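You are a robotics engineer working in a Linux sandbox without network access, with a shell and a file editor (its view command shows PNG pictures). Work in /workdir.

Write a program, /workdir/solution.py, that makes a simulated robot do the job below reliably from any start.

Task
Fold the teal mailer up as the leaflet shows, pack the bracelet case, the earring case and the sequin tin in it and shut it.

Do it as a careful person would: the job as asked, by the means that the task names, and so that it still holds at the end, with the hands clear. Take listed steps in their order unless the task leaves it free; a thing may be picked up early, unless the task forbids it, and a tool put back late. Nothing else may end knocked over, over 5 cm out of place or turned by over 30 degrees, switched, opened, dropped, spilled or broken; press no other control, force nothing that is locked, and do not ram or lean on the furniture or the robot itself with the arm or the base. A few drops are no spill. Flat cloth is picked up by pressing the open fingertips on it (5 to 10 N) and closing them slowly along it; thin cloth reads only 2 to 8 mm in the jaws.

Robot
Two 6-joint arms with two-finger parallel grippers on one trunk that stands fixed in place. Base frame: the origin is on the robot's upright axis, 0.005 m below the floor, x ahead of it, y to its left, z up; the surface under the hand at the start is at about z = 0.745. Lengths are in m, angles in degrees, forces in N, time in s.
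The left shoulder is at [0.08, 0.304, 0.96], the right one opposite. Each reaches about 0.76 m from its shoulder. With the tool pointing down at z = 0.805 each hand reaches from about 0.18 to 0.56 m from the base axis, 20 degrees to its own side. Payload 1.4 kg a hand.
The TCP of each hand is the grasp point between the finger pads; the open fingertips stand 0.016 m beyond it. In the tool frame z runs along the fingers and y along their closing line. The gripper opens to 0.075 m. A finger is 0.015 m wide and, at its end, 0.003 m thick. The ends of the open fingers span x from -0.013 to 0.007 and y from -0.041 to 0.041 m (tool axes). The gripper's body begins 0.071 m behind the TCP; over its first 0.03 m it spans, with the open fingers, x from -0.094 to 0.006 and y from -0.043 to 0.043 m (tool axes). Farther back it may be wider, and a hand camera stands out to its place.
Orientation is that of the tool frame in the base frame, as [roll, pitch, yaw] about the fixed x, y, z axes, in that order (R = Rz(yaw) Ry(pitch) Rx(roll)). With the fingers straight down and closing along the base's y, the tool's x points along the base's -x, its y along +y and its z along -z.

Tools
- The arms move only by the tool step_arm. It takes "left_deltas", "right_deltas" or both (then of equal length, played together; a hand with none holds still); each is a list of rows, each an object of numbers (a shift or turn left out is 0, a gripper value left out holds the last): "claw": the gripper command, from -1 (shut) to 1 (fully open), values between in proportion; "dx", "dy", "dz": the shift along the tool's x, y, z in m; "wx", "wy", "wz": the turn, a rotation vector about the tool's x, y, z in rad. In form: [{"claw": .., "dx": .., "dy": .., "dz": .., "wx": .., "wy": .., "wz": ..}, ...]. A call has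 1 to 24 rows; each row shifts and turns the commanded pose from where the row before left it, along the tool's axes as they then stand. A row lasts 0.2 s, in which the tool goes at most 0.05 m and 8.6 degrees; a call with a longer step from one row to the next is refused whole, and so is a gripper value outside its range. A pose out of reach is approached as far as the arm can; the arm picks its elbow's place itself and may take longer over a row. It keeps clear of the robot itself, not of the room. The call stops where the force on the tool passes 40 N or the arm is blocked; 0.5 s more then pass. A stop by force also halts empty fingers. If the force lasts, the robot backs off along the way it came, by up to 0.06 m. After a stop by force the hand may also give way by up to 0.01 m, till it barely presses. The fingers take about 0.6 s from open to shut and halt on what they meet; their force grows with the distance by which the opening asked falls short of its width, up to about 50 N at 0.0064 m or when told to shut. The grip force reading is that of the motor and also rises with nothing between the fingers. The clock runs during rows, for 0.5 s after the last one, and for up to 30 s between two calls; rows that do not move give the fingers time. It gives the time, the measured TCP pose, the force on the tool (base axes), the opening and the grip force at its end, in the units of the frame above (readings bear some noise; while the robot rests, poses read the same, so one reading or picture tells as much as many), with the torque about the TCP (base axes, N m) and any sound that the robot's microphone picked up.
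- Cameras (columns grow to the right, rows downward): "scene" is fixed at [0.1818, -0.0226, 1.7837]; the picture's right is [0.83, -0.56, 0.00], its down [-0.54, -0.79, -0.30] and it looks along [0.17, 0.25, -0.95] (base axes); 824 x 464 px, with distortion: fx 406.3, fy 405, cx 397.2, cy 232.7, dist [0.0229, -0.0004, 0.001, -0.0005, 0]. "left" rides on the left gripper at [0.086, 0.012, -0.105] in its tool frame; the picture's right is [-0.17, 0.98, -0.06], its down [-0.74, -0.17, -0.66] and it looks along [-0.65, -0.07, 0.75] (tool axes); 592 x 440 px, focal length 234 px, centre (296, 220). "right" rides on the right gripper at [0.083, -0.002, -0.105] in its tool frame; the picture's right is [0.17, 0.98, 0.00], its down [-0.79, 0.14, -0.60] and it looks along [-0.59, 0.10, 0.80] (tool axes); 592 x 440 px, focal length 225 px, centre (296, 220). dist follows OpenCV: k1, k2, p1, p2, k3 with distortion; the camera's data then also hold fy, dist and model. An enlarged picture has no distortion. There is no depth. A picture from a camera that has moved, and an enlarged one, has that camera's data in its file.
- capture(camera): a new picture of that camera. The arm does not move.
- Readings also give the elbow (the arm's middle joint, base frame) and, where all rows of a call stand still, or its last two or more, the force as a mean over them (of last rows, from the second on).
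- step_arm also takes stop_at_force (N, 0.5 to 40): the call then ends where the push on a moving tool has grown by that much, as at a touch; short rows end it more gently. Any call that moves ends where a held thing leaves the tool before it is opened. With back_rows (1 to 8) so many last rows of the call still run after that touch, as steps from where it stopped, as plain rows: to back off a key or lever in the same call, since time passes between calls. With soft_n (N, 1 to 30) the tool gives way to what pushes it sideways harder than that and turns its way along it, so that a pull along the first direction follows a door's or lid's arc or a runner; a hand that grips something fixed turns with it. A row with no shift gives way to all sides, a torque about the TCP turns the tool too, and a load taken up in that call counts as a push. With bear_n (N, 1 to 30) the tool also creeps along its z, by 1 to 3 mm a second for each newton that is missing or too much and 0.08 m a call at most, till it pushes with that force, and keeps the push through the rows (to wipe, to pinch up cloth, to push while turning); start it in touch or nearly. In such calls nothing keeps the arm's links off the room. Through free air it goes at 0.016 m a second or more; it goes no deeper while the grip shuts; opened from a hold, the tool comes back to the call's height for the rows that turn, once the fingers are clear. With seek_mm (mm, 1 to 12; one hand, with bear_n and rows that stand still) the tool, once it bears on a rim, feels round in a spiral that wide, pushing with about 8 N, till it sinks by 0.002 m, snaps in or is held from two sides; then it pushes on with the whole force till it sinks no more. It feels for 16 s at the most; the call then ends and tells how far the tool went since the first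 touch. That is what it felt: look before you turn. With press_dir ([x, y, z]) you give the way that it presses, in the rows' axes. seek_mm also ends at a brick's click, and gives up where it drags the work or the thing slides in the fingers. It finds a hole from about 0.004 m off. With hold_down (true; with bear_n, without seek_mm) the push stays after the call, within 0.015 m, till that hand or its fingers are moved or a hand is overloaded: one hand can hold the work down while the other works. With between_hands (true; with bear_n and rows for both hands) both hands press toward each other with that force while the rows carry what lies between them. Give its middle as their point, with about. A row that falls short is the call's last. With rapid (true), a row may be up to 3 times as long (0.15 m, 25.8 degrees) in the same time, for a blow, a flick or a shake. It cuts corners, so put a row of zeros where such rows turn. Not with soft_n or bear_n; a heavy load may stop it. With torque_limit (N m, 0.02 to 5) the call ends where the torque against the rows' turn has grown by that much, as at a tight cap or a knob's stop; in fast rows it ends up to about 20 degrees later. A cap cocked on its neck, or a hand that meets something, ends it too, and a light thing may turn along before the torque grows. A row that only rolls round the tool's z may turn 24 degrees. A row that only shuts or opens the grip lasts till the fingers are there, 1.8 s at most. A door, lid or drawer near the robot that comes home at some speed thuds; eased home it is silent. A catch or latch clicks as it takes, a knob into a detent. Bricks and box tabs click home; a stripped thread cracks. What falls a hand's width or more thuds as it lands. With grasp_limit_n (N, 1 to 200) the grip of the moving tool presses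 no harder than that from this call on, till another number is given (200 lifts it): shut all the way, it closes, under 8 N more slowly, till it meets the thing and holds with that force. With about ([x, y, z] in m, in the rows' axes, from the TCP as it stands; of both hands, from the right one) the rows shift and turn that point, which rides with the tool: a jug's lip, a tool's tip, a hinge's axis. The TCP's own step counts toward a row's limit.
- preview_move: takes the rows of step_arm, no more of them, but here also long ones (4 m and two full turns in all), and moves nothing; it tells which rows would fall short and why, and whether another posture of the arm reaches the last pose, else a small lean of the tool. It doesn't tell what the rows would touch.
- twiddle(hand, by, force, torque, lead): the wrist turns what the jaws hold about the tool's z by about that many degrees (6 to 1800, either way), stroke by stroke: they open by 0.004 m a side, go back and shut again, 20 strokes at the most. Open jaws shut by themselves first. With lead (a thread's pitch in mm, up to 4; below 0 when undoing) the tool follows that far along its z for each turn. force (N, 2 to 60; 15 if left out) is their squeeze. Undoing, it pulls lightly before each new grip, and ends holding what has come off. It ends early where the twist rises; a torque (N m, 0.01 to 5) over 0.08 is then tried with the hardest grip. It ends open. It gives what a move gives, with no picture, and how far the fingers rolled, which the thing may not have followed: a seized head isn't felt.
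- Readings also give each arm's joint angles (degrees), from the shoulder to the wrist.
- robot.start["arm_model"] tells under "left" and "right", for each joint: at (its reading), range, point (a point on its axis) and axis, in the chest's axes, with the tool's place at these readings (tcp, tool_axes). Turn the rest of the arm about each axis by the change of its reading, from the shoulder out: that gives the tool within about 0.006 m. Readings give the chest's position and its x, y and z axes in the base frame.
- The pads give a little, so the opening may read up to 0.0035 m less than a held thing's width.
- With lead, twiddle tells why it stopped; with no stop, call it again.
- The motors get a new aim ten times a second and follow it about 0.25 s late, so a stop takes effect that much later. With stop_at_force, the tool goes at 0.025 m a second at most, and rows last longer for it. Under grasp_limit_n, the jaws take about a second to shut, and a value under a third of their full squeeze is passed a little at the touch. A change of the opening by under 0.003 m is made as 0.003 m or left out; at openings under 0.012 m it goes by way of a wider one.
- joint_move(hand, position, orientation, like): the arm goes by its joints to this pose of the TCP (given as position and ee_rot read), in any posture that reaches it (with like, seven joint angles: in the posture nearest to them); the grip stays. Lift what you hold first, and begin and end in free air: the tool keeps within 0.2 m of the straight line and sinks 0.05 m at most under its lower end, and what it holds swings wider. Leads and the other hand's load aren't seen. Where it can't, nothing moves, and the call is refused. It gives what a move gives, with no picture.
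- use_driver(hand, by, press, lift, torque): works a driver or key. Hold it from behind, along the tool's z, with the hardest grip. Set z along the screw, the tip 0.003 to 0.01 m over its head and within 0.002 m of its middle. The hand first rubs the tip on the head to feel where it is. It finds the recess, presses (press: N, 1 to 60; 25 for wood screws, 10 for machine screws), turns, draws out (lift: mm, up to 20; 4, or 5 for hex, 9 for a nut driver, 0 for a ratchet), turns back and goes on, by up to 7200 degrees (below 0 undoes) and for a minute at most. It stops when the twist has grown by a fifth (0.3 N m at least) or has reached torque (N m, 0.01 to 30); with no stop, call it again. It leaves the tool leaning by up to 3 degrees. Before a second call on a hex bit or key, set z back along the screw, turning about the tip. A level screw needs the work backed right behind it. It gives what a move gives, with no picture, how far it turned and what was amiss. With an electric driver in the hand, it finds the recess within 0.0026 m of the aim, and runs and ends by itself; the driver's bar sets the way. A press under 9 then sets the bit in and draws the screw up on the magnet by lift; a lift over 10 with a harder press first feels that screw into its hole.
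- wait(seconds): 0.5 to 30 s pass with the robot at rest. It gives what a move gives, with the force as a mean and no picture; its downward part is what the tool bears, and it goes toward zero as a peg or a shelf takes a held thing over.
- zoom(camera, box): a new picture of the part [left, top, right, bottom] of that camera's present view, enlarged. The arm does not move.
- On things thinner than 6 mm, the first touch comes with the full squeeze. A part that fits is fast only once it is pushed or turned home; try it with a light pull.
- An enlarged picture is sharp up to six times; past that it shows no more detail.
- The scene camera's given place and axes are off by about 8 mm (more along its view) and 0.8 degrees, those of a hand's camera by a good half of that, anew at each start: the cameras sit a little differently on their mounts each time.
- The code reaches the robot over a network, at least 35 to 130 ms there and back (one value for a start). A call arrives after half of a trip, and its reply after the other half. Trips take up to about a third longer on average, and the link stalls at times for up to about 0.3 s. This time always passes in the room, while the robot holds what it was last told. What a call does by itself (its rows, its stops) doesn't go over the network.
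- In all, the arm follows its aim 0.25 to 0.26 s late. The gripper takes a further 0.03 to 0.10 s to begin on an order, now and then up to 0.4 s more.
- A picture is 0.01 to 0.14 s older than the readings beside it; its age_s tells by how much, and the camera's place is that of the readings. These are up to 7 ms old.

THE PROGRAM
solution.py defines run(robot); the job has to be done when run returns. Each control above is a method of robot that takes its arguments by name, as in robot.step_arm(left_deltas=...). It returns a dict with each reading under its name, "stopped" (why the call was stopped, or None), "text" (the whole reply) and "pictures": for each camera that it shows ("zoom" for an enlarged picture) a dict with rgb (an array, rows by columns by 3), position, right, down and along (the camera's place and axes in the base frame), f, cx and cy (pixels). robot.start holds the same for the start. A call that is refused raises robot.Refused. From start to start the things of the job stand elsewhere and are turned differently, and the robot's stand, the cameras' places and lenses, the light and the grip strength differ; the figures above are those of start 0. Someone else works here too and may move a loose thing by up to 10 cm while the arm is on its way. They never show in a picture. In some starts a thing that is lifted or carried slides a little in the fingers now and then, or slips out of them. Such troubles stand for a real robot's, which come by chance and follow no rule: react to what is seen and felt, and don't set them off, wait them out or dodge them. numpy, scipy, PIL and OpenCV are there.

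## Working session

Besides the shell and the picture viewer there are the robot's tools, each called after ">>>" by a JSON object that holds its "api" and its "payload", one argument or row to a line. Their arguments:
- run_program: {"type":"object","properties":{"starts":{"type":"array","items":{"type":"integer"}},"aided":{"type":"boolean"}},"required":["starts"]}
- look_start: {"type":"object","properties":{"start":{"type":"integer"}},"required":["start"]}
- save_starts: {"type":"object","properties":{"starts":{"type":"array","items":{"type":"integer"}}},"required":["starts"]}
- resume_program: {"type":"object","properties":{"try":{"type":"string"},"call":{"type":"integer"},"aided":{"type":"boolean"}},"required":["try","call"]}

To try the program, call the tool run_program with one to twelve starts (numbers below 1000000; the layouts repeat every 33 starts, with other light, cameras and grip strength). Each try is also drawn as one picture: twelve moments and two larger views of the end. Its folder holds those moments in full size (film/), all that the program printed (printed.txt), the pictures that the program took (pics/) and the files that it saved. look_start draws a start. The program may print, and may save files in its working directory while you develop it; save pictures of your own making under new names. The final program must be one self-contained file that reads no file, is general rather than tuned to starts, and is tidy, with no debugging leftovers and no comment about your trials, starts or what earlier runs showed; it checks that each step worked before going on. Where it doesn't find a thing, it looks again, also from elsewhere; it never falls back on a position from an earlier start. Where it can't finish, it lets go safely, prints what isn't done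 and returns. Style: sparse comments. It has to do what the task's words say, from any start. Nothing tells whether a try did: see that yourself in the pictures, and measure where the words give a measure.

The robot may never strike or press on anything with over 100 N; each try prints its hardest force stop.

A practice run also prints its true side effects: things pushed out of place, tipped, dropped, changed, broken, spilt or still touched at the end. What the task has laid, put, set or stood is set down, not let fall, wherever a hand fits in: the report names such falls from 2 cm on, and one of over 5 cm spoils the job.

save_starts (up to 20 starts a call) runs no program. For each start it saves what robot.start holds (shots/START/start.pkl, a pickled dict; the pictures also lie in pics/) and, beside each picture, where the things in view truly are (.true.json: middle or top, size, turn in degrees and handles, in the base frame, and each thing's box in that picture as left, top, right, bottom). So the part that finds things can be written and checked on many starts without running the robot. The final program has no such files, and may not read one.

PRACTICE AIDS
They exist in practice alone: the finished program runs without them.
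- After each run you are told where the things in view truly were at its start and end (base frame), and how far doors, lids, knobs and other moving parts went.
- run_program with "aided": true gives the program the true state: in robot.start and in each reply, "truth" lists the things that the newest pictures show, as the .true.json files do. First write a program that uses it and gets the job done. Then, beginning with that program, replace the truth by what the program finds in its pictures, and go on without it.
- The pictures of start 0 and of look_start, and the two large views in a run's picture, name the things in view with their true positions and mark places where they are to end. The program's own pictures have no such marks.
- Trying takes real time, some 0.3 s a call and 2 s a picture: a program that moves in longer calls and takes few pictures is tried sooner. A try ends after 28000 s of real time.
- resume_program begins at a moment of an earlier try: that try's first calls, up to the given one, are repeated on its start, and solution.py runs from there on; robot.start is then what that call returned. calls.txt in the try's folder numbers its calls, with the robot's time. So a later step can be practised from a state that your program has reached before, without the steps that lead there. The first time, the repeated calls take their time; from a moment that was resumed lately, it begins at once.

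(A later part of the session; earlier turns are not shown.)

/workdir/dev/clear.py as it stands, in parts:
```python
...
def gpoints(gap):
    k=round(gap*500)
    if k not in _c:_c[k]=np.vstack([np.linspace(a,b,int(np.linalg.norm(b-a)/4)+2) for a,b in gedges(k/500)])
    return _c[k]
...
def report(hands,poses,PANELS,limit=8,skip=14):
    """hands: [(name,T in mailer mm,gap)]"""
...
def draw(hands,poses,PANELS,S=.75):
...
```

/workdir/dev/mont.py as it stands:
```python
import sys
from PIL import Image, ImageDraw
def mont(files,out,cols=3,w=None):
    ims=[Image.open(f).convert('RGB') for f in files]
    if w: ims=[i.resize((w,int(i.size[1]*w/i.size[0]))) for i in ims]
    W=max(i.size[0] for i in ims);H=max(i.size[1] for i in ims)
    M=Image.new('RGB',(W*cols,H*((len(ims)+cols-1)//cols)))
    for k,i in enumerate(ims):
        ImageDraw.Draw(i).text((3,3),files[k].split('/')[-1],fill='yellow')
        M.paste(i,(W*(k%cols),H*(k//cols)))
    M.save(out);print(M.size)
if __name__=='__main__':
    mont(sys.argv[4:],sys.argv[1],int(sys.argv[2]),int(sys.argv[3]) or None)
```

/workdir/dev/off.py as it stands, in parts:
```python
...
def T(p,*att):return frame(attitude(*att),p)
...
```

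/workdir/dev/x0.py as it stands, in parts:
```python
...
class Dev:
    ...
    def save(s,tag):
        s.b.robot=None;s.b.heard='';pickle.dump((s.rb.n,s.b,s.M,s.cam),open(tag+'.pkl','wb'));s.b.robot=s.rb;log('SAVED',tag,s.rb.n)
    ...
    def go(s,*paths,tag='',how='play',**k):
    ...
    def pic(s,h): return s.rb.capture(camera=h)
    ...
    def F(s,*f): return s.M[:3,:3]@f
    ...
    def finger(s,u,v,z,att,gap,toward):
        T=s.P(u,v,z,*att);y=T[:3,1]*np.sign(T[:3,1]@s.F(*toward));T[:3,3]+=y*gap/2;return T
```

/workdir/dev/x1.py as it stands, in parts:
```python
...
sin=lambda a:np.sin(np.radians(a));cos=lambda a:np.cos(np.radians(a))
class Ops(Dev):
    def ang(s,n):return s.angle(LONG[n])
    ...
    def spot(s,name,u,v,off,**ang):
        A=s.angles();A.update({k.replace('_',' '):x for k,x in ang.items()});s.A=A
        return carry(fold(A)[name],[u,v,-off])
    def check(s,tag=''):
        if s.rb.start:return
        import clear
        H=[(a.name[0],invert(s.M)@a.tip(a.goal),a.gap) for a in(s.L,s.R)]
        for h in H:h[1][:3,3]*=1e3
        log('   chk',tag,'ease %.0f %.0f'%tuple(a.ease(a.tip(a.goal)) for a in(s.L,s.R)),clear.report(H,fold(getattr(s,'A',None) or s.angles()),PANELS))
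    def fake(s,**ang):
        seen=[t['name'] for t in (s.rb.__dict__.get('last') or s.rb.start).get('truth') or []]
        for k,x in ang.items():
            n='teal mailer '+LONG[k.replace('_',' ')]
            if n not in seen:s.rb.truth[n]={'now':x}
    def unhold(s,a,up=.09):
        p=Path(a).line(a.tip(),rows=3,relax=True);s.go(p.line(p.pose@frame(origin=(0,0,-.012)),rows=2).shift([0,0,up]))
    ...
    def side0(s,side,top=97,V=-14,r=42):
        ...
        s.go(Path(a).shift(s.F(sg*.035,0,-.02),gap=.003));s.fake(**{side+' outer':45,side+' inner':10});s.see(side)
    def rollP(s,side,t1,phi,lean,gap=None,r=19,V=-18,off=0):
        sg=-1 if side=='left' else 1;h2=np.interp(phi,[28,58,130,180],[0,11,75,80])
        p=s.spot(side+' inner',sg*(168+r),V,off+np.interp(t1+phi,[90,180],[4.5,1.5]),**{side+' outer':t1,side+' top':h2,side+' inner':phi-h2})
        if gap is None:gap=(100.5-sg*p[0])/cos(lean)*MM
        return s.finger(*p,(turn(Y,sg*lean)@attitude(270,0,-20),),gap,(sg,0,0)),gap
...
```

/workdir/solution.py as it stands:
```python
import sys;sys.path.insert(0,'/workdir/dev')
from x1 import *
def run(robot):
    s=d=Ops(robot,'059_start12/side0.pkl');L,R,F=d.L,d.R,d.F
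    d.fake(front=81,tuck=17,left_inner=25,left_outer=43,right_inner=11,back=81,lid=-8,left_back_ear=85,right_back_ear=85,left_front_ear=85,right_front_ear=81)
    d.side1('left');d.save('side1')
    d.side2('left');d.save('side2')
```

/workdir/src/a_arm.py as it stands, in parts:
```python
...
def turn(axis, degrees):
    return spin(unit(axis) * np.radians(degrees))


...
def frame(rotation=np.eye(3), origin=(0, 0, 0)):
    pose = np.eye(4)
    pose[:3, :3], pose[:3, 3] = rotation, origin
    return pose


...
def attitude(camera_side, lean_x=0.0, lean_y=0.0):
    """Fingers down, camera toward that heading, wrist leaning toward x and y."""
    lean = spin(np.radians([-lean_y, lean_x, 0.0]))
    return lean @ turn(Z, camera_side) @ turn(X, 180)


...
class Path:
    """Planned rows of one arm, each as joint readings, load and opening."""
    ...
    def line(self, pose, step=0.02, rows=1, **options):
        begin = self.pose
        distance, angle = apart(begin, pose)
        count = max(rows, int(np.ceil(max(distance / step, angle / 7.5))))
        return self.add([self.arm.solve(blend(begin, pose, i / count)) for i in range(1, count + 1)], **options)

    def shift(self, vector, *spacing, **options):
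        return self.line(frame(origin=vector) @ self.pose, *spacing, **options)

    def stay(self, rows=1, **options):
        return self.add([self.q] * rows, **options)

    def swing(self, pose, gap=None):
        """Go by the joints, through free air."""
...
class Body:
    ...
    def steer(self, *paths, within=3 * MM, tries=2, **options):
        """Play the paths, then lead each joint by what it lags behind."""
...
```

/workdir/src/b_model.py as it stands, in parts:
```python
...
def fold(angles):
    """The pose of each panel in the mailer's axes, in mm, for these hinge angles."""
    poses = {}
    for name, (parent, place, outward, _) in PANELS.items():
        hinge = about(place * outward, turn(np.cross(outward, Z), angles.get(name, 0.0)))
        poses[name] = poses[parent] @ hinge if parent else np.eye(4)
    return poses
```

View /workdir/dev/a.png

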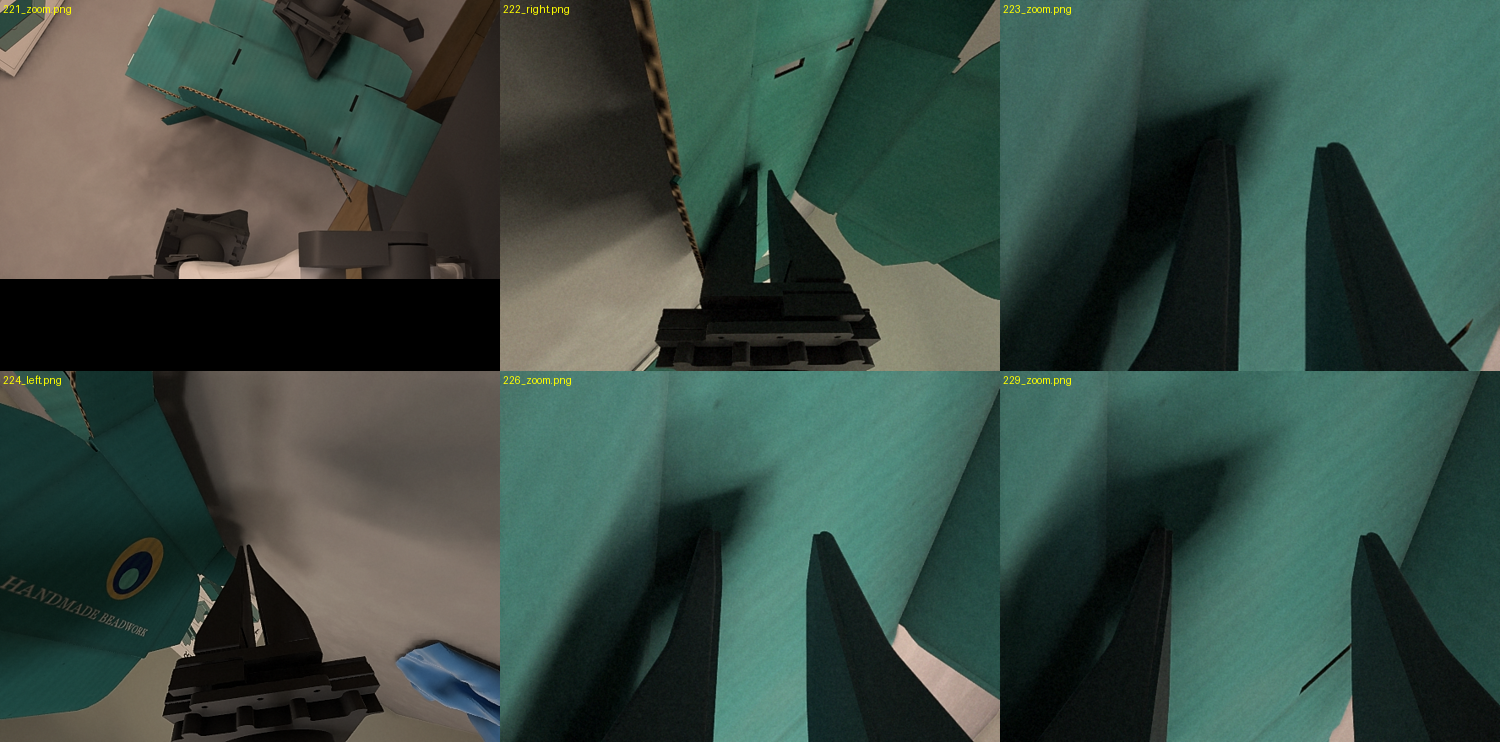

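```bash
cd /workdir && cat dev/last.sh; ls runs/060_start12/pics | grep png | tail -8; python3 dev/mont.py dev/a.png 3 500 $(ls runs/060_start12/pics/*.png | tail -6)
```

```text
#!/bin/bash
# usage: last.sh [skip pics] [count] [cols] [width]
cd /workdir; D=$(ls -d runs/*/ | tail -1); echo $D; cut -c1-220 ${D}log.txt | sed 's/ gap 0.0$//' | awk -v s="${FROM:-0}" 'NR>s'; tail -5 ${D}printed.txt; tail -1 ${D}calls.txt
if [ -n "$1" ]; then python3 dev/mont.py dev/a.png ${3:-4} ${4:-400} $(ls ${D}pics/*.png | tail -n +$(($1+1)) | head -${2:-12}); fi
379_left.png
388_left.png
395_left.png
397_left.png
399_left.png
401_left.png
(1500, 742)
```

View /workdir/dev/a.png

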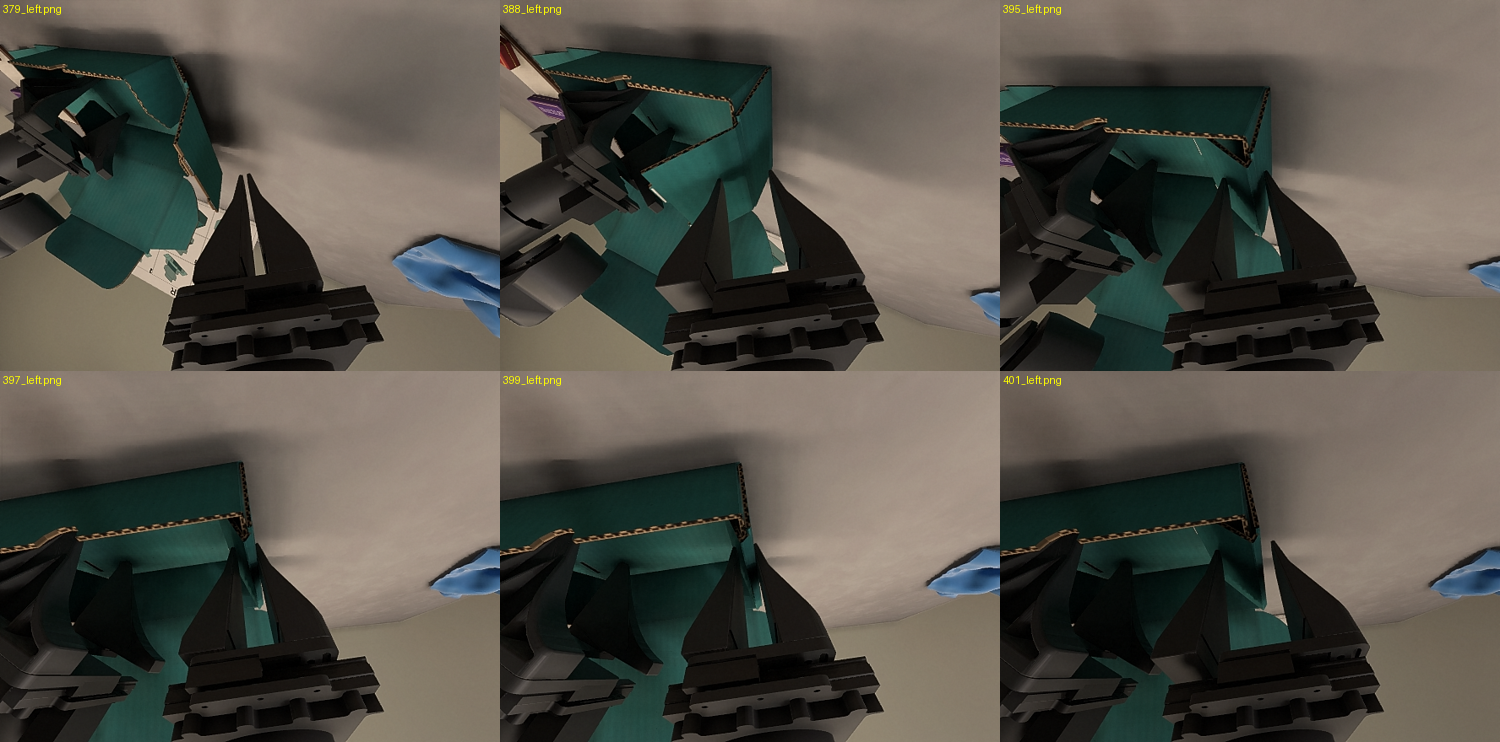

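```bash
cd /workdir
cat runs/059_start12/log.txt | tail -32 | cut -c1-150; cat dev/d.sh dev/dry.py dev/devkit.py dev/clear.py
```

```text
  #304 432,113,742 y-85 B=81 F=83 L=-9 Li=32 Rbe=81 Rfe=78 Ri=11 T=19
SAVED square 304
#306 hold r at45,-2,2 err4,-2,-3 F2,-2,23 g 59.6 0.1
#311 around l at-204,-14,21 err0,0,1 F-0,1,2 g 23.6 0.1
#312 grip l at-194,-14,42 err-1,-2,-2 F-2,3,-4 g 2.4 25.2
#320 up l at-80,-14,110 err-8,-1,0 F-7,-4,-3 g 2.4 24.8
  #321 432,113,742 y-85 B=81 F=81 Lbe=90 Lfe=90 Li=16 Lo=90 Lt=-1 Rbe=81 Rfe=78
  #324 432,113,742 y-85 B=81 F=81 L=-9 Li=25 Lo=43 Lt=-2 Rbe=81 Rfe=78 Ri=11
SAVED side0 324
#335 raised l at-54,-22,85 err-0,-1,-1 F-1,-1,2 g 2.8 0.0
  #336 432,113,742 y-85 B=81 F=80 Lbe=90 Lfe=90 Li=66 Lo=90 Lt=10 Rbe=81 Rfe=78
#338 open l at-91,-22,79 err1,-1,0 F-1,-1,-0 g 72.2 0.5
  #339 432,113,742 y-85 B=81 F=80 Lbe=88 Lfe=88 Li=73 Lo=83 Lt=10 Rbe=81 Rfe=78
  #342 432,113,742 y-85 B=81 F=80 Lbe=88 Lfe=88 Li=90 Lo=82 Lt=11 Rbe=81 Rfe=78
SAVED side1 342
#343 phi 103 l at-75,-22,53 err-2,-2,-2 F-3,-2,3 g 53.6 0.7
#344 phi 115 l at-76,-22,45 err-0,-1,1 F-3,-4,3 g 50.4 0.7
#345 phi 126 l at-78,-22,37 err-0,2,1 F-1,-1,2 g 44.8 0.4
#346 phi 137 l at-80,-22,31 err-1,3,2 F-1,-1,3 g 39.2 0.9
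  #347 432,113,742 y-85 B=81 F=80 Lbe=90 Lfe=90 Li=127 Lo=90 Lt=10 Rbe=81 Rfe=78
SAVED half 347
#348 shut l at-95,-22,17 err5,4,7 F-3,-6,8 g 19.2 8.5
  #349 432,113,742 y-85 B=81 F=81 Lbe=90 Lfe=90 Li=124 Lo=90 Lt=41 Rbe=81 Rfe=78
SAVED shut 349
#350 drag l at-95,-22,17 err2,3,-2 F0,2,12 g 12.8 9.5
  #351 432,113,742 y-85 B=81 F=81 Lbe=90 Lfe=90 Li=123 Lo=90 Lt=52 Rbe=81 Rfe=78
#352 drag l at-95,-22,17 err1,-4,-15 F0,4,11 g 8.8 24.9
  #353 432,113,742 y-85 B=82 F=82 Lbe=90 Lfe=90 Li=122 Lo=90 Lt=58 Rbe=81 Rfe=78
#354 drag l at-95,-22,17 err-1,-7,-17 F1,3,20 g 8.8 25.0
  #355 432,113,742 y-85 B=82 F=82 Lbe=90 Lfe=90 Li=121 Lo=90 Lt=59 Rbe=81 Rfe=78
  #357 432,113,742 y-85 B=82 F=82 Lbe=90 Lfe=90 Li=118 Lo=90 Lt=49 Rbe=81 Rfe=78
SAVED side2 357
#!/bin/bash
cd /workdir; python3 dev/dry.py $@ 2>&1 | tail -3; cat /tmp/dry/log.txt | sed -E 's/np.float64//g; s/([0-9])\.[0-9]{3,}/\1/g; s/ [lr]-[a-z]+ (front ear|back ear|inner) [0-9]@h([123][0-9]|4[0-2])x-?[0-9]+//g' | grep -v "ease [0-9][0-9] [0-9][0-9] *$" | grep -v '^#' | awk '{k=$0; sub(/.*ease -?[0-9]+ -?[0-9]+/,"",k); if(k!=p||k==" ")print; p=k}'
import sys,os,runpy,numpy as np
os.makedirs('/tmp/dry',exist_ok=True);os.chdir('/tmp/dry');sys.path.insert(0,'/workdir/dev')
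import x0
class Fake:
    class Refused(Exception):pass
    start={}
    def __getattr__(s,k):
        def f(**a):
            r={'text':'time_s','stopped':None,'pictures':{}}
            for h in('left','right'):r.update({h+'_force':np.zeros(3),h+'_wrist_torque':np.zeros(3),h+'_finger_gap':0.002})
            return r
        return f
play=x0.Body.play
def p2(s,*p,**k):
    play(s,*p,**k)
    for a in s.arms.values():a.q=a.goal
    if x0.between(s)<12:x0.log('   ARMS NEAR',round(x0.between(s)))
x0.Body.play=p2
if len(sys.argv)>1:
    def tr(s):s.M[:2,3]=[float(a) for a in sys.argv[1:3]];s.M[:3,:3]=x0.turn(x0.Z,float(sys.argv[3]))
    x0.Dev.track=tr
runpy.run_path('/workdir/solution.py')['run'](Fake());print('dry ok')
import pickle,numpy as np,time
np.set_printoptions(suppress=True,precision=1,linewidth=220)
LOG=open('log.txt','w');TRACE=open('trace.txt','w')
def log(*a): print(*a,file=LOG);LOG.flush()
SHORT={'front wall':'F','back wall':'B','lid':'L','tuck flap':'T'}
for s in('left','right'):
    for k,v in {'front ear':'fe','back ear':'be','outer wall':'o','wall top':'t','inner wall':'i','lid wing':'w'}.items():SHORT[s+' '+k]=s[0].upper()+v
def truthline(tr):
    o=[]
    for t in tr:
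        n=t['name']
        if n=='teal mailer':o.insert(0,"%.0f,%.0f,%.0f"%tuple(np.array(t['centre'])*1e3)+f" y{t['yaw']:.0f}"+(f" t{t['tilt']}" if t['tilt'] else ''))
        elif n[12:] in SHORT and abs(t.get('now',0))>.5:o.append(f"{SHORT[n[12:]]}={t['now']:.0f}")
    return ' '.join(o[:1]+sorted(o[1:]))
class Spy:
    """Counts calls, keeps replies and logs what is unusual."""
    def __init__(s,robot,n=0):s._r=robot;s.start=robot.start;s.Refused=robot.Refused;s.n=n;s.truth={};s.calls=[];s.t=0;s._tr(robot.start)
    def _tr(s,r):
        for t in r.get('truth') or []:s.truth[t['name']]=t
    def __getattr__(s,k):
        f=getattr(s._r,k)
        def g(**a):
            try:r=f(**a)
            except s.Refused as e:log('   REFUSED',k,str(e)[:200]);raise
            s.n+=1;s._tr(r);s.t=r.get('time_s',s.t);s.last=r
            if r.get('truth'):print(f'#{s.n}',truthline(r['truth']),file=TRACE,flush=True)
            if k in('capture','zoom'):
                if r.get('truth'):log(f'  #{s.n}',truthline(r['truth']))
            else:
                x=[l for l in r['text'].split('\n') if not l.startswith(('time_s','left_','right_','chest','left joints allow','right joints allow','stops so far'))]
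                if x:log(f'  #{s.n} !!',' | '.join(x)[:300])
            return r
        return g
# offline clearance model (mm, tip frame)
import numpy as np,cv2
def _loft(secs):
    E=[]
    for s in secs:E+=list(zip(s,np.roll(s,1,0)))
    for a,b in zip(secs,secs[1:]):E+=list(zip(a,b))
    return E
def _rect(x0,x1,y0,y1,h):return np.array([[x0,y0,-h],[x1,y0,-h],[x1,y1,-h],[x0,y1,-h]],float)
def gedges(gap):
    g=gap*500;E=[]
    for s in(1,-1):E+=_loft([_rect(a,b,s*g,s*(g+t),h) for h,a,b,t in((0,-5,6,3),(20,-19,7,7),(40,-40,8,16),(55,-68,8,26),(62,-95,8,28),(80,-95,8,28))])
    E+=_loft([_rect(-92,4,-44,44,h) for h in(80,105)])+_loft([_rect(-92,4,-g,g,70)])
    t=np.arange(10)*np.pi/5
    E+=_loft([np.c_[-44+r*np.cos(t),r*np.sin(t),-h+0*t] for h,r in((105,30),(150,30),(160,45),(260,50))])
    E+=_loft([_rect(78,118,-15,25,h) for h in(112,150)])+[(np.array([-14,0,-135.]),np.array([80,5,-135.]))]
    return E
_c={}
def gpoints(gap):
    k=round(gap*500)
    if k not in _c:_c[k]=np.vstack([np.linspace(a,b,int(np.linalg.norm(b-a)/4)+2) for a,b in gedges(k/500)])
    return _c[k]
def polydist(P,poly):
    a=np.array(poly,float);b=np.roll(a,-1,0);d=b-a;r=P[:,None,:2]-a
    t=np.clip((r*d).sum(-1)/(d*d).sum(-1),0,1);e=np.linalg.norm(r-t[...,None]*d,axis=-1).min(1)
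    with np.errstate(all='ignore'):ins=(((a[:,1]>P[:,1:2])!=(b[:,1]>P[:,1:2]))&(r[...,0]<d[:,0]*r[...,1]/d[:,1])).sum(1)%2
    return np.hypot(e*(1-ins),P[:,2])
def report(hands,poses,PANELS,limit=8,skip=14):
    """hands: [(name,T in mailer mm,gap)]"""
    o=[];W=[]
    for n,T,gap in hands:
        G=gpoints(gap);P=G@T[:3,:3].T+T[:3,3];W.append(P);k=G[:,2]<-skip;P=P[k];G=G[k]
        if P[:,2].min()<limit-3:o.append(f'{n}-table {P[:,2].min():.0f}@h{-G[P[:,2].argmin(),2]:.0f}')
        for name,Q in poses.items():
            d=polydist((P-Q[:3,3])@Q[:3,:3],PANELS[name][3]);e=d-np.minimum(limit,-G[:,2]*.12)
            if e.min()<0:i=e.argmin();o.append(f'{n}-{name} {d[i]:.0f}@h{-G[i,2]:.0f}x{G[i,0]:.0f}')
    if len(W)>1:
        from scipy.spatial import cKDTree
        d=cKDTree(W[0]).query(W[1])[0].min()
        if d<20:o.append(f'hands {d:.0f}')
    return ' '.join(o)
def draw(hands,poses,PANELS,S=.75):
    out=[]
    for A,c in(([[1,0,0],[0,-1,0]],(210,170)),([[1,0,0],[0,0,-1]],(210,280)),([[0,1,0],[0,0,-1]],(210,280))):
        im=np.full((300,420,3),255,'u1');f=lambda P:(P@np.array(A).T*S+c).astype(int)
        for name,Q in poses.items():cv2.polylines(im,[f(np.c_[PANELS[name][3],np.zeros(len(PANELS[name][3]))]@Q[:3,:3].T+Q[:3,3])],1,(130,130,0),1,16)
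        for (n,T,gap),col in zip(hands,((0,0,220),(40,40,40))):
            for e in gedges(gap):cv2.polylines(im,[f(np.array(e)@T[:3,:3].T+T[:3,3])],0,col,1,16)
        out.append(im)
    return np.hstack(out)
def room(T,gap,poses,PANELS,names,skip=22):
    G=gpoints(gap);G=G[G[:,2]<-skip];P=G@T[:3,:3].T+T[:3,3];m=P[:,2].min()
    for n in names:Q=poses[n];m=min(m,polydist((P-Q[:3,3])@Q[:3,:3],PANELS[n][3]).min())
    return m
```

```bash
cd /workdir && python3 - <<'E'
s=open('dev/x1.py').read()
i=s.index("    def rollP(")
s=s[:i]+'''    def rollP(s,side,t1,phi,lean,gap=None,r=15,V=-18,off=0):
        sg=-1 if side=='left' else 1;h2=np.interp(phi,[28,65,125,180],[0,11,70,80])
        p=s.spot(side+' inner',sg*(168+r),V,off+np.interp(t1+phi,[90,180],[4.5,1.5]),**{side+' outer':t1,side+' top':h2,side+' inner':phi-h2})
        if gap is None:gap=(100.5-sg*p[0])/cos(lean)*MM
        return s.finger(*p,(turn(Y,sg*lean)@attitude(270,0,-20),),gap,(sg,0,0)),gap
    def hs(s,side):log('      h',s.ang(side+' outer'),s.ang(side+' top'),s.ang(side+' inner'),'FB',s.ang('front'),s.ang('back'))
    def side1(s,side,fn=5.5,ft=3.5):
        a=s.b.arms[side];sg=-1 if side=='left' else 1;f0=s.ang(side+' inner')+s.ang(side+' top');t0=s.ang(side+' outer')
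        s.steer(Path(a).line(s.rollP(side,t0,f0,48,.036,r=45,off=18)[0],gap=.036).line(s.rollP(side,t0,f0,48,.036,off=10)[0]));s.check()
        for k in np.linspace(.2,1,5):
            s.steer(Path(a).line(s.rollP(side,t0+(90-t0)*k,f0+8*k,48-18*k,.036)[0],rows=2),tries=1);s.check(k)
        s.pic(side)
        for phi in(50,65,80,95,110,125):
            P,g=s.rollP(side,90,phi,np.interp(phi,[50,125],[28,18]),np.interp(phi,[95,125],[.036,.029]));k=min(1,(phi-35)/35)
            s.steer(Path(a).line(P,rows=3,gap=g,force=k*(fn*s.F(-sg*cos(phi),0,-sin(phi))+ft*s.F(-sg*sin(phi),0,cos(phi)))),tries=1,tag='phi %d'%phi);s.check(phi);s.hs(side)
        s.pic(side)
    def side2(s,side):
        a=s.b.arms[side];sg=-1 if side=='left' else 1;p=Path(a)
        for phi in(137,148,159,170,180):
            P,g=s.rollP(side,90,phi,(180-phi)/3.5);p.line(P,rows=2,gap=g-.002,force=(0,0,-6))
        s.go(p.stay(3,gap=0),tag='shut');s.hs(side);s.pic(side);s.save('shut')
        for l in(-10,-20,-28):s.go(Path(a).line(s.rollP(side,90,180,l)[0],rows=4),tag='roll');s.hs(side);s.check(l)
        s.pic(side)
        s.go(Path(a).line(a.tip(),rows=3,relax=True).stay(4,gap=.04),grasp_limit_n=200);s.pic(side)
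'''
open('dev/x1.py','w').write(s)
E
dev/d.sh
```

```text
dry ok
      h 43 0 25 FB 81 81
SAVED side1 338
      h 43 0 25 FB 81 81
SAVED shut 340
      h 43 0 25 FB 81 81
   chk -10 ease 56 48 l-left outer 2@h17x7 l-left top 1@h17x7
   ARMS NEAR -2
      h 43 0 25 FB 81 81
   chk -20 ease 55 48 l-left top 1@h17x7 hands 19
   ARMS NEAR -27
      h 43 0 25 FB 81 81
   chk -28 ease 48 48 hands 8
   ARMS NEAR -27
SAVED side2 346
```

```bash
cd /workdir && sed -i 's/for l in(-10,-20,-28)/for l in(-9,-17)/' dev/x1.py && dev/d.sh | head -1
```

```text
dry ok
```

>>> {"api": "resume_program", "payload": {
  "try": "059_start12",
  "call": 324,
  "aided": true
}}

```text
start 12: the program ran to its end; ended at 511 s after 22 calls; force stops 0; side effects: mailer is still touched; mailer left inner is still touched; picture: runs/061_start12/film.png
truly, at the start (base frame, m): teal mailer middle [0.4, 0.095, 0.742], turned -98.0 degrees; bracelet case middle [0.498, -0.207, 0.758], turned 96.0 degrees; teal mailer inside top [0.404, 0.094, 0.744], turned -98.0 degrees; earring case middle [0.388, -0.193, 0.758], turned 134.0 degrees; sequin tin middle [0.317, -0.218, 0.758], turned -92.0 degrees; teal mailer front wall middle [0.308, 0.107, 0.742], turned to 0.0 degrees (shut 90.0, open 0.0); teal mailer left front ear middle [0.326, 0.228, 0.742], turned to -0.0 degrees (shut 90.0, open 0.0); teal mailer right front ear middle [0.293, -0.014, 0.742], turned to -0.0 degrees (shut 90.0, open 0.0); teal mailer left outer wall middle [0.418, 0.223, 0.742], turned to 0.0 degrees (shut 90.0, open 0.0); teal mailer right outer wall middle [0.383, -0.034, 0.742], turned to 0.0 degrees (shut 90.0, open 0.0); teal mailer back wall middle [0.492, 0.082, 0.742], turned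 to -0.0 degrees (shut 90.0, open 0.0); teal mailer left wall top middle [0.422, 0.258, 0.742], turned to 0.0 degrees (shut 90.0, open 0.0); teal mailer right wall top middle [0.378, -0.069, 0.742], turned to 0.0 degrees (shut 90.0, open 0.0); teal mailer right inner wall middle [0.373, -0.103, 0.742], turned to 0.0 degrees (shut 90.0, open 0.0); order board middle [0.418, -0.208, 0.745], turned -89.0 degrees; teal mailer left inner wall middle [0.427, 0.292, 0.742], turned to 0.0 degrees (shut 90.0, open 0.0)
truly, at the end (base frame, m): teal mailer middle [0.432, 0.114, 0.742], turned -85.0 degrees; bracelet case middle [0.498, -0.207, 0.758], turned 96.0 degrees; teal mailer inside top [0.436, 0.114, 0.744], turned -85.0 degrees; earring case middle [0.388, -0.193, 0.758], turned 134.0 degrees; sequin tin middle [0.317, -0.218, 0.758], turned -92.0 degrees; teal mailer left wall top middle [0.424, 0.211, 0.808], turned to 41.7 degrees (shut 90.0, open 0.0); teal mailer left front ear middle [0.386, 0.205, 0.776], turned to 89.2 degrees (shut 90.0, open 0.0); teal mailer left inner wall middle [0.426, 0.191, 0.785], turned to 104.6 degrees (shut 90.0, open 0.0); teal mailer left outer wall middle [0.424, 0.213, 0.774], turned to 88.1 degrees (shut 90.0, open 0.0); teal mailer right back ear middle [0.479, 0.018, 0.776], turned to 81.2 degrees (shut 90.0, open 0.0); teal mailer right front ear middle [0.402, 0.01, 0.776], turned to 77.7 degrees (shut 90.0, open 0.0); teal mailer right outer wall middle [0.443, -0.016, 0.742], turned to 0.0 degrees (shut 90.0, open 0.0); teal mailer back wall middle [0.498, 0.119, 0.773], turned to 82.1 degrees (shut 90.0, open 0.0); teal mailer front wall middle [0.367, 0.108, 0.773], turned to 82.1 degrees (shut 90.0, open 0.0);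 teal mailer right wall top middle [0.446, -0.051, 0.742], turned to 0.3 degrees (shut 90.0, open 0.0); teal mailer left lid wing middle [0.51, 0.231, 0.863], turned to 0.2 degrees (shut 90.0, open 0.0)
truly, parts that move: teal mailer front wall turns from 90 (shut) to 0 (open) degrees: 0 at the start, 0 to 82.1 on the way, 82.1 at the end; teal mailer left front ear turns from 90 (shut) to 0 (open) degrees: -0 at the start, -0 to 92.5 on the way, 89.2 at the end; teal mailer right front ear turns from 90 (shut) to 0 (open) degrees: -0 at the start, -0 to 77.7 on the way, 77.7 at the end; teal mailer left outer wall turns from 90 (shut) to 0 (open) degrees: 0 at the start, 0 to 90.8 on the way, 88.1 at the end; teal mailer right outer wall turns from 90 (shut) to 0 (open) degrees: 0 at the start, 0 to 0 on the way, 0 at the end; teal mailer back wall turns from 90 (shut) to 0 (open) degrees: -0 at the start, -0 to 82.1 on the way, 82.1 at the end; teal mailer left wall top turns from 90 (shut) to 0 (open) degrees: 0 at the start, -1.5 to 58.4 on the way, 41.7 at the end; teal mailer right wall top turns from 90 (shut) to 0 (open) degrees: 0 at the start, 0 to 0.3 on the way, 0.3 at the end
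```

```bash
cd /workdir && dev/last.sh 0 6 3 500
```

```text
runs/061_start12/
  #332 432,113,742 y-85 B=81 F=80 Lbe=90 Lfe=90 Li=37 Lo=90 Lt=3 Rbe=81 Rfe=78
#333 phi 50 l at-104,-18,73 err7,-0,3 F-2,3,-2 g 35.8 0.1
      h 90.4 7.6 49.1 FB 80.4 80.8
#334 phi 65 l at-100,-18,70 err7,-0,3 F-3,-3,2 g 35.8 0.0
      h 90.7 9.9 56.6 FB 80.4 80.7
#335 phi 80 l at-97,-18,66 err5,-0,1 F-3,-1,6 g 36.0 0.1
      h 90.8 12.9 70.0 FB 80.4 80.7
#336 phi 95 l at-95,-18,62 err1,-1,-3 F-1,-1,4 g 36.0 0.6
      h 90.2 12.9 92.6 FB 80.4 80.7
#337 phi 110 l at-93,-18,58 err-6,-1,-4 F-1,-2,4 g 32.2 0.4
      h 86.8 12.3 115.1 FB 80.4 80.7
#338 phi 125 l at-92,-18,53 err-5,-0,-1 F-1,-1,6 g 29.6 1.2
      h 87.6 11.6 118.8 FB 80.6 80.7
  #339 432,113,742 y-85 B=81 F=81 Lbe=89 Lfe=89 Li=119 Lo=88 Lt=12 Rbe=81 Rfe=78
SAVED side1 339
#340 shut l at-95,-18,49 err-0,-1,2 F-1,-1,5 g 9.6 59.3
      h 90.4 44.5 125.5 FB 81.4 81.4
  #341 432,114,742 y-85 B=81 F=81 Lbe=90 Lfe=90 Li=125 Lo=90 Lt=45 Rbe=81 Rfe=78
SAVED shut 341
#342 roll l at-95,-18,50 err-1,-1,1 F-4,-1,4 g 9.2 60.4
      h 90.5 56.4 122.8 FB 81.7 81.7
#343 roll l at-95,-18,51 err-1,-2,1 F-7,-2,4 g 10.8 59.3
      h 90.4 58.4 121.1 FB 81.9 82.0
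  #344 432,114,742 y-85 B=82 F=82 Lbe=90 Lfe=90 Li=121 Lo=90 Lt=58 Rbe=81 Rfe=78
  #346 432,114,742 y-85 B=82 F=82 Lbe=89 Lfe=89 Li=105 Lo=88 Lt=42 Rbe=81 Rfe=78
SAVED side2 346
346 510.9 s capture
(1500, 742)
```

```bash
cd /workdir
cat >> dev/x1.py <<'E'
    def roof(s,side,lean=46,r=22,f=20):
        a=s.b.arms[side];sg=-1 if side=='left' else 1;f0=s.ang(side+' inner')+s.ang(side+' top');t0=s.ang(side+' outer')
        def P(t1,phi,h2,off=0):return s.P(*s.spot(side+' inner',sg*(168+r),-5,off+5,**{side+' outer':t1,side+' top':h2,side+' inner':phi-h2}),90+90*sg,sg*lean,0)
        s.go(Path(a).shift([0,0,.04]).swing(frame(origin=s.F(sg*.03,0,.03))@P(t0,f0,0,12),gap=.04))
        s.steer(Path(a).line(P(t0,f0,0,12)));s.check()
        for t1,phi in[(t0+(90-t0)*k,f0+20*k) for k in np.linspace(.25,1,4)]+[(90,65),(90,85)]:
            s.steer(Path(a).line(P(t1,phi,(phi-f0)/5),rows=2),tries=1);s.check(phi);s.hs(side)
        for k in(.3,.6,1):
            s.go(Path(a).line(P(90,90,13+77*k),rows=4,force=s.F(-sg*4,0,-f*k)),tag='roof');s.hs(side);s.check()
        s.pic(side)
    def home(s,side,r=46):
        a=s.b.arms['right' if side=='left' else 'left'];sg=-1 if side=='left' else 1
        def P(phi,off=0):return s.P(*s.spot(side+' inner',sg*(168+r),-18,off+4.5,**{side+' outer':90,side+' top':90,side+' inner':phi-90}),turn(Y,-sg*38)@attitude(270,0,-20))
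        s.unhold(a,.11);f0=s.ang(side+' inner')+s.ang(side+' top')
        s.go(Path(a).swing(frame(origin=s.F(-sg*.03,0,.06))@P(f0),gap=.003));s.check()
        s.steer(Path(a).line(P(f0,10)));s.pic(a.name);s.check()
        for phi in np.r_[np.linspace(f0+5,170,5),176,182,186]:
            s.steer(Path(a).line(P(phi),rows=2),tries=1,tag='home %d'%phi);s.check(phi);s.hs(side)
        s.pic(a.name);s.save('home')
        s.go(Path(a).line(P(165),rows=4,relax=True));s.pic(a.name)
E
cat > solution.py <<'E'
import sys;sys.path.insert(0,'/workdir/dev')
from x1 import *
def run(robot):
    s=d=Ops(robot,'059_start12/side0.pkl');L,R,F=d.L,d.R,d.F
    d.fake(front=81,tuck=17,left_inner=25,left_outer=43,right_inner=11,back=81,lid=-8,left_back_ear=85,right_back_ear=85,left_front_ear=85,right_front_ear=81)
    d.roof('left');d.save('roof');d.fake(left_top=90,left_inner=30)
    d.home('left')
E
dev/d.sh | grep -v '  h '
```

```text
dry ok
SAVED roof 336
   ARMS NEAR 8
   ARMS NEAR 3
   chk 136.25 ease 27 59 hands 18
   ARMS NEAR 1
   chk 147.5 ease 27 59 hands 13
   ARMS NEAR 2
   chk 158.75 ease 27 58 hands 9
   ARMS NEAR 6
   chk 170.0 ease 27 57 hands 3
   ARMS NEAR 8
   chk 176.0 ease 27 56 hands 2
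   ARMS NEAR 11
   chk 182.0 ease 27 55 hands 2
   chk 186.0 ease 27 54 hands 1
SAVED home 349
   ARMS NEAR 4
```

```bash
cd /workdir && cat dev/off.py && cat > /tmp/t.py <<'E'
exec(open('/workdir/dev/off.py').read())
import clear
from scipy.spatial import cKDTree
A={'front':83,'back':83,'lid':-8,'tuck':17,'left outer':90,'left top':90,'left inner':90}
for s in HANDS:
    for e in('front','back'):A[f'{s} {e} ear']=88
def d(H):
    W=[clear.gpoints(g)@T[:3,:3].T+T[:3,3] for n,T,g in H];D,i=cKDTree(W[0]).query(W[1]);j=D.argmin();return round(D[j]),clear.gpoints(H[0][2])[i[j]].round(),clear.gpoints(H[1][2])[j].round()
for r,l,gap,V,lv in((22,38,.04,-18,-20),(22,48,.04,-18,-20),(14,48,.04,-18,-20),(14,48,.06,-18,-20),(14,42,.06,-8,-25)):
    H=[('l',frame(attitude(0,-46,0),[-91.4+r,-5,68]),gap),('r',frame(turn(Y,l)@attitude(270,0,lv),[-87,V,17]),.003)]
    print(r,l,gap,d(H),clear.report(H,fold(A),PANELS))
cv2.imwrite('/workdir/dev/a.png',clear.draw(H,fold(A),PANELS,.8))
E
python3 /tmp/t.py
```

```text
# offline helpers
import sys,os;sys.path.insert(0,'/workdir/dev');os.makedirs('/tmp/dry',exist_ok=True);os.chdir('/tmp/dry')
from x0 import *
import clear
st=pickle.load(open('/workdir/shots/12/start.pkl','rb'));ARM={h[0].upper():Arm(h,st) for h in HANDS}
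def W(x,y,yaw):return frame(turn(Z,yaw),[x,y,.742])
def T(p,*att):return frame(attitude(*att),p)
def margin(h,M,P):
    a=ARM[h];Q=P.copy();Q[:3,3]*=MM
    return float(a.ease(M@Q))
def show(frames,draw=None):
    ims=[]
    for i,(hands,ang) in enumerate(frames):
        P=fold(ang);r=clear.report(hands,P,PANELS)
        if r:print(i,r)
        if draw and i in draw:ims.append(clear.draw(hands,P,PANELS))
    if ims:cv2.imwrite('/workdir/dev/a.png',np.vstack(ims))
22 38 0.04 (2, array([  7.,  26., -13.]), array([ -8.,  30., -62.])) hands 2
22 48 0.04 (3, array([ 6., 24., -3.]), array([ -7.,  28., -55.])) hands 3
14 48 0.04 (8, array([ 6., 23.,  0.]), array([ -7.,  28., -55.])) hands 8
14 48 0.06 (6, array([ 6., 33.,  0.]), array([  4.,  28., -55.])) hands 6
14 42 0.06 (1, array([ 2., 33.,  0.]), array([  8.,  28., -55.])) hands 1
```

View /workdir/dev/a.png

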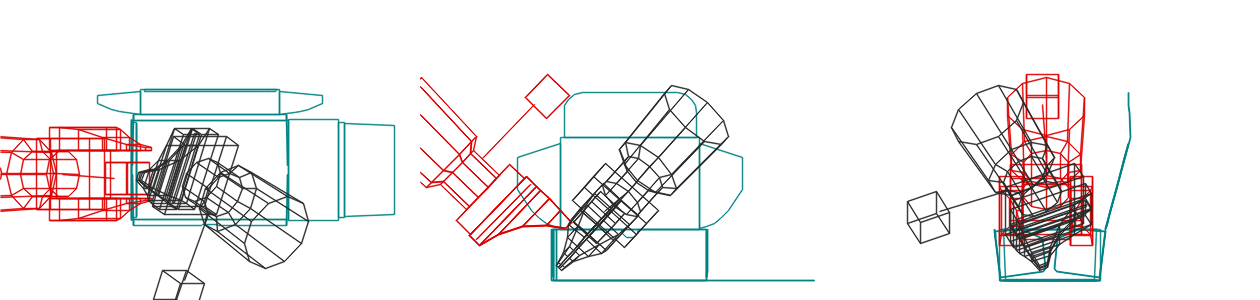

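```bash
cd /workdir && sed -i 's/def roof(s,side,lean=46,r=22,f=20)/def roof(s,side,lean=46,r=13,f=20)/; s/turn(Y,-sg\*38)@attitude(270,0,-20))/turn(Y,-sg*np.interp(phi,[100,170],[38,54]))@attitude(270,0,-20))/' dev/x1.py && dev/d.sh | grep -v '  h '
```

```text
dry ok
SAVED roof 336
   ARMS NEAR 11
   ARMS NEAR 8
   ARMS NEAR 4
   ARMS NEAR 2
   ARMS NEAR 1
   chk 176.0 ease 29 50 hands 18
   ARMS NEAR 2
   chk 182.0 ease 29 50 hands 13
   ARMS NEAR 2
   chk 186.0 ease 29 50 hands 10
SAVED home 349
   ARMS NEAR 3
```

>>> {"api": "resume_program", "payload": {
  "try": "059_start12",
  "call": 324,
  "aided": true
}}

```text
start 12: the program ran to its end; ended at 521 s after 27 calls; force stops 0; side effects: mailer left inner is still touched; mailer left roll is still touched; picture: runs/062_start12/film.png
truly, at the start (base frame, m): teal mailer middle [0.4, 0.095, 0.742], turned -98.0 degrees; bracelet case middle [0.498, -0.207, 0.758], turned 96.0 degrees; teal mailer inside top [0.404, 0.094, 0.744], turned -98.0 degrees; earring case middle [0.388, -0.193, 0.758], turned 134.0 degrees; sequin tin middle [0.317, -0.218, 0.758], turned -92.0 degrees; teal mailer front wall middle [0.308, 0.107, 0.742], turned to 0.0 degrees (shut 90.0, open 0.0); teal mailer left front ear middle [0.326, 0.228, 0.742], turned to -0.0 degrees (shut 90.0, open 0.0); teal mailer right front ear middle [0.293, -0.014, 0.742], turned to -0.0 degrees (shut 90.0, open 0.0); teal mailer left outer wall middle [0.418, 0.223, 0.742], turned to 0.0 degrees (shut 90.0, open 0.0); teal mailer right outer wall middle [0.383, -0.034, 0.742], turned to 0.0 degrees (shut 90.0, open 0.0); teal mailer back wall middle [0.492, 0.082, 0.742], turned to -0.0 degrees (shut 90.0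, open 0.0); teal mailer left wall top middle [0.422, 0.258, 0.742], turned to 0.0 degrees (shut 90.0, open 0.0); teal mailer right wall top middle [0.378, -0.069, 0.742], turned to 0.0 degrees (shut 90.0, open 0.0); teal mailer right inner wall middle [0.373, -0.103, 0.742], turned to 0.0 degrees (shut 90.0, open 0.0); order board middle [0.418, -0.208, 0.745], turned -89.0 degrees; teal mailer left inner wall middle [0.427, 0.292, 0.742], turned to 0.0 degrees (shut 90.0, open 0.0)
truly, at the end (base frame, m): teal mailer middle [0.433, 0.117, 0.742], turned -85.0 degrees; bracelet case middle [0.498, -0.207, 0.758], turned 96.0 degrees; teal mailer inside top [0.437, 0.117, 0.744], turned -85.0 degrees; earring case middle [0.388, -0.193, 0.758], turned 134.0 degrees; teal mailer left wall top middle [0.424, 0.213, 0.806], turned to 73.3 degrees (shut 90.0, open 0.0); teal mailer left inner wall middle [0.426, 0.195, 0.78], turned to 78.0 degrees (shut 90.0, open 0.0); teal mailer left front ear middle [0.386, 0.209, 0.776], turned to 89.3 degrees (shut 90.0, open 0.0); teal mailer left outer wall middle [0.424, 0.216, 0.774], turned to 88.6 degrees (shut 90.0, open 0.0); teal mailer front wall middle [0.368, 0.111, 0.773], turned to 82.4 degrees (shut 90.0, open 0.0); teal mailer left back ear middle [0.463, 0.215, 0.776], turned to 89.3 degrees (shut 90.0, open 0.0); teal mailer back wall middle [0.498, 0.123, 0.773], turned to 82.4 degrees (shut 90.0, open 0.0); teal mailer left lid wing middle [0.51, 0.235, 0.863], turned to 0.2 degrees (shut 90.0, open 0.0); teal mailer lid middle [0.519, 0.125, 0.862], turned to -8.7 degrees (shut 90.0, open 0.0); teal mailer right front ear middle [0.403, 0.013, 0.776], turned to 77.7 degrees (shut 90.0, open 0.0); teal mailer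 right back ear middle [0.48, 0.022, 0.776], turned to 81.2 degrees (shut 90.0, open 0.0); teal mailer right outer wall middle [0.445, -0.012, 0.742], turned to 0.0 degrees (shut 90.0, open 0.0)
truly, parts that move: teal mailer front wall turns from 90 (shut) to 0 (open) degrees: 0 at the start, 0 to 82.4 on the way, 82.4 at the end; teal mailer left front ear turns from 90 (shut) to 0 (open) degrees: -0 at the start, -0 to 95.5 on the way, 89.3 at the end; teal mailer right front ear turns from 90 (shut) to 0 (open) degrees: -0 at the start, -0 to 77.7 on the way, 77.7 at the end; teal mailer left outer wall turns from 90 (shut) to 0 (open) degrees: 0 at the start, 0 to 91.2 on the way, 88.6 at the end; teal mailer right outer wall turns from 90 (shut) to 0 (open) degrees: 0 at the start, 0 to 0 on the way, 0 at the end; teal mailer back wall turns from 90 (shut) to 0 (open) degrees: -0 at the start, -0 to 82.4 on the way, 82.4 at the end; teal mailer left wall top turns from 90 (shut) to 0 (open) degrees: 0 at the start, -1.5 to 73.3 on the way, 73.3 at the end; teal mailer right wall top turns from 90 (shut) to 0 (open) degrees: 0 at the start, 0 to 0.3 on the way, 0.3 at the end
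```

```bash
cd /workdir && dev/last.sh; python3 dev/mont.py dev/a.png 2 592 $(ls $(ls -d runs/*/ | tail -1)pics/*.png | tail -4)
```

```text
runs/062_start12/
      h 55.3 -0.1 28.7 FB 80.9 81.0
      h 66.4 0.9 31.6 FB 80.4 80.8
      h 77.9 2.0 34.9 FB 80.4 80.8
      h 89.3 2.3 35.5 FB 80.4 80.8
      h 90.4 4.4 39.4 FB 80.4 80.8
      h 90.9 7.5 46.1 FB 80.4 80.7
#333 roof l at-81,-5,73 err11,-4,-1 F1,-1,6 g 40.0 0.0
      h 91.2 20.8 69.0 FB 80.3 80.6
#334 roof l at-79,-5,71 err13,-6,-1 F-1,1,12 g 39.8 0.0
      h 90.4 20.9 71.5 FB 80.3 80.6
#335 roof l at-78,-5,68 err13,-7,-1 F-1,3,19 g 39.8 0.0
      h 90.6 42.2 55.5 FB 80.5 80.7
  #336 432,113,742 y-85 B=81 F=80 Lbe=92 Lfe=92 Li=54 Lo=90 Lt=46 Rbe=81 Rfe=78
SAVED roof 336
  #340 432,113,742 y-85 B=81 F=81 L=-9 Lbe=91 Lfe=91 Li=42 Lo=90 Lt=58 Rbe=81 Rfe=78
#341 home 106 r at-46,-18,54 err-1,1,2 F0,-0,2 g 2.2 0.1
      h 89.1 63.9 44.7 FB 80.8 81.1
#342 home 122 r at-50,-18,42 err0,2,5 F-1,2,1 g 2.2 0.1
      h 88.8 66.3 54.8 FB 80.9 81.2
#343 home 138 r at-57,-18,32 err0,2,3 F-0,1,4 g 2.2 0.0
      h 88.6 69.0 67.6 FB 81.1 81.3
#344 home 154 r at-67,-18,24 err-0,-1,4 F3,-2,6 g 2.2 0.2
      h 88.5 69.2 79.9 FB 81.3 81.5
#345 home 170 r at-79,-18,18 err8,1,-11 F7,-3,3 g 1.8 0.0
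      h 88.7 68.3 90.2 FB 81.7 81.7
#346 home 176 r at-84,-18,17 err12,2,-10 F9,-4,4 g 1.6 0.0
      h 88.7 68.4 91.1 FB 81.9 81.9
#347 home 182 r at-89,-18,17 err13,1,-10 F14,-6,5 g 0.8 0.1
      h 88.8 68.7 93.3 FB 82.0 82.0
#348 home 186 r at-92,-18,17 err11,1,-10 F16,-5,6 g 0.0 0.2
      h 88.9 68.5 95.1 FB 82.1 82.2
  #349 433,117,742 y-85 B=82 F=82 L=-9 Lbe=89 Lfe=89 Li=95 Lo=89 Lt=68 Rbe=81 Rfe=78
SAVED home 349
  #351 433,117,742 y-85 B=82 F=82 L=-9 Lbe=89 Lfe=89 Li=78 Lo=89 Lt=73 Rbe=81 Rfe=78
351 520.9 s capture
(1184, 880)
```

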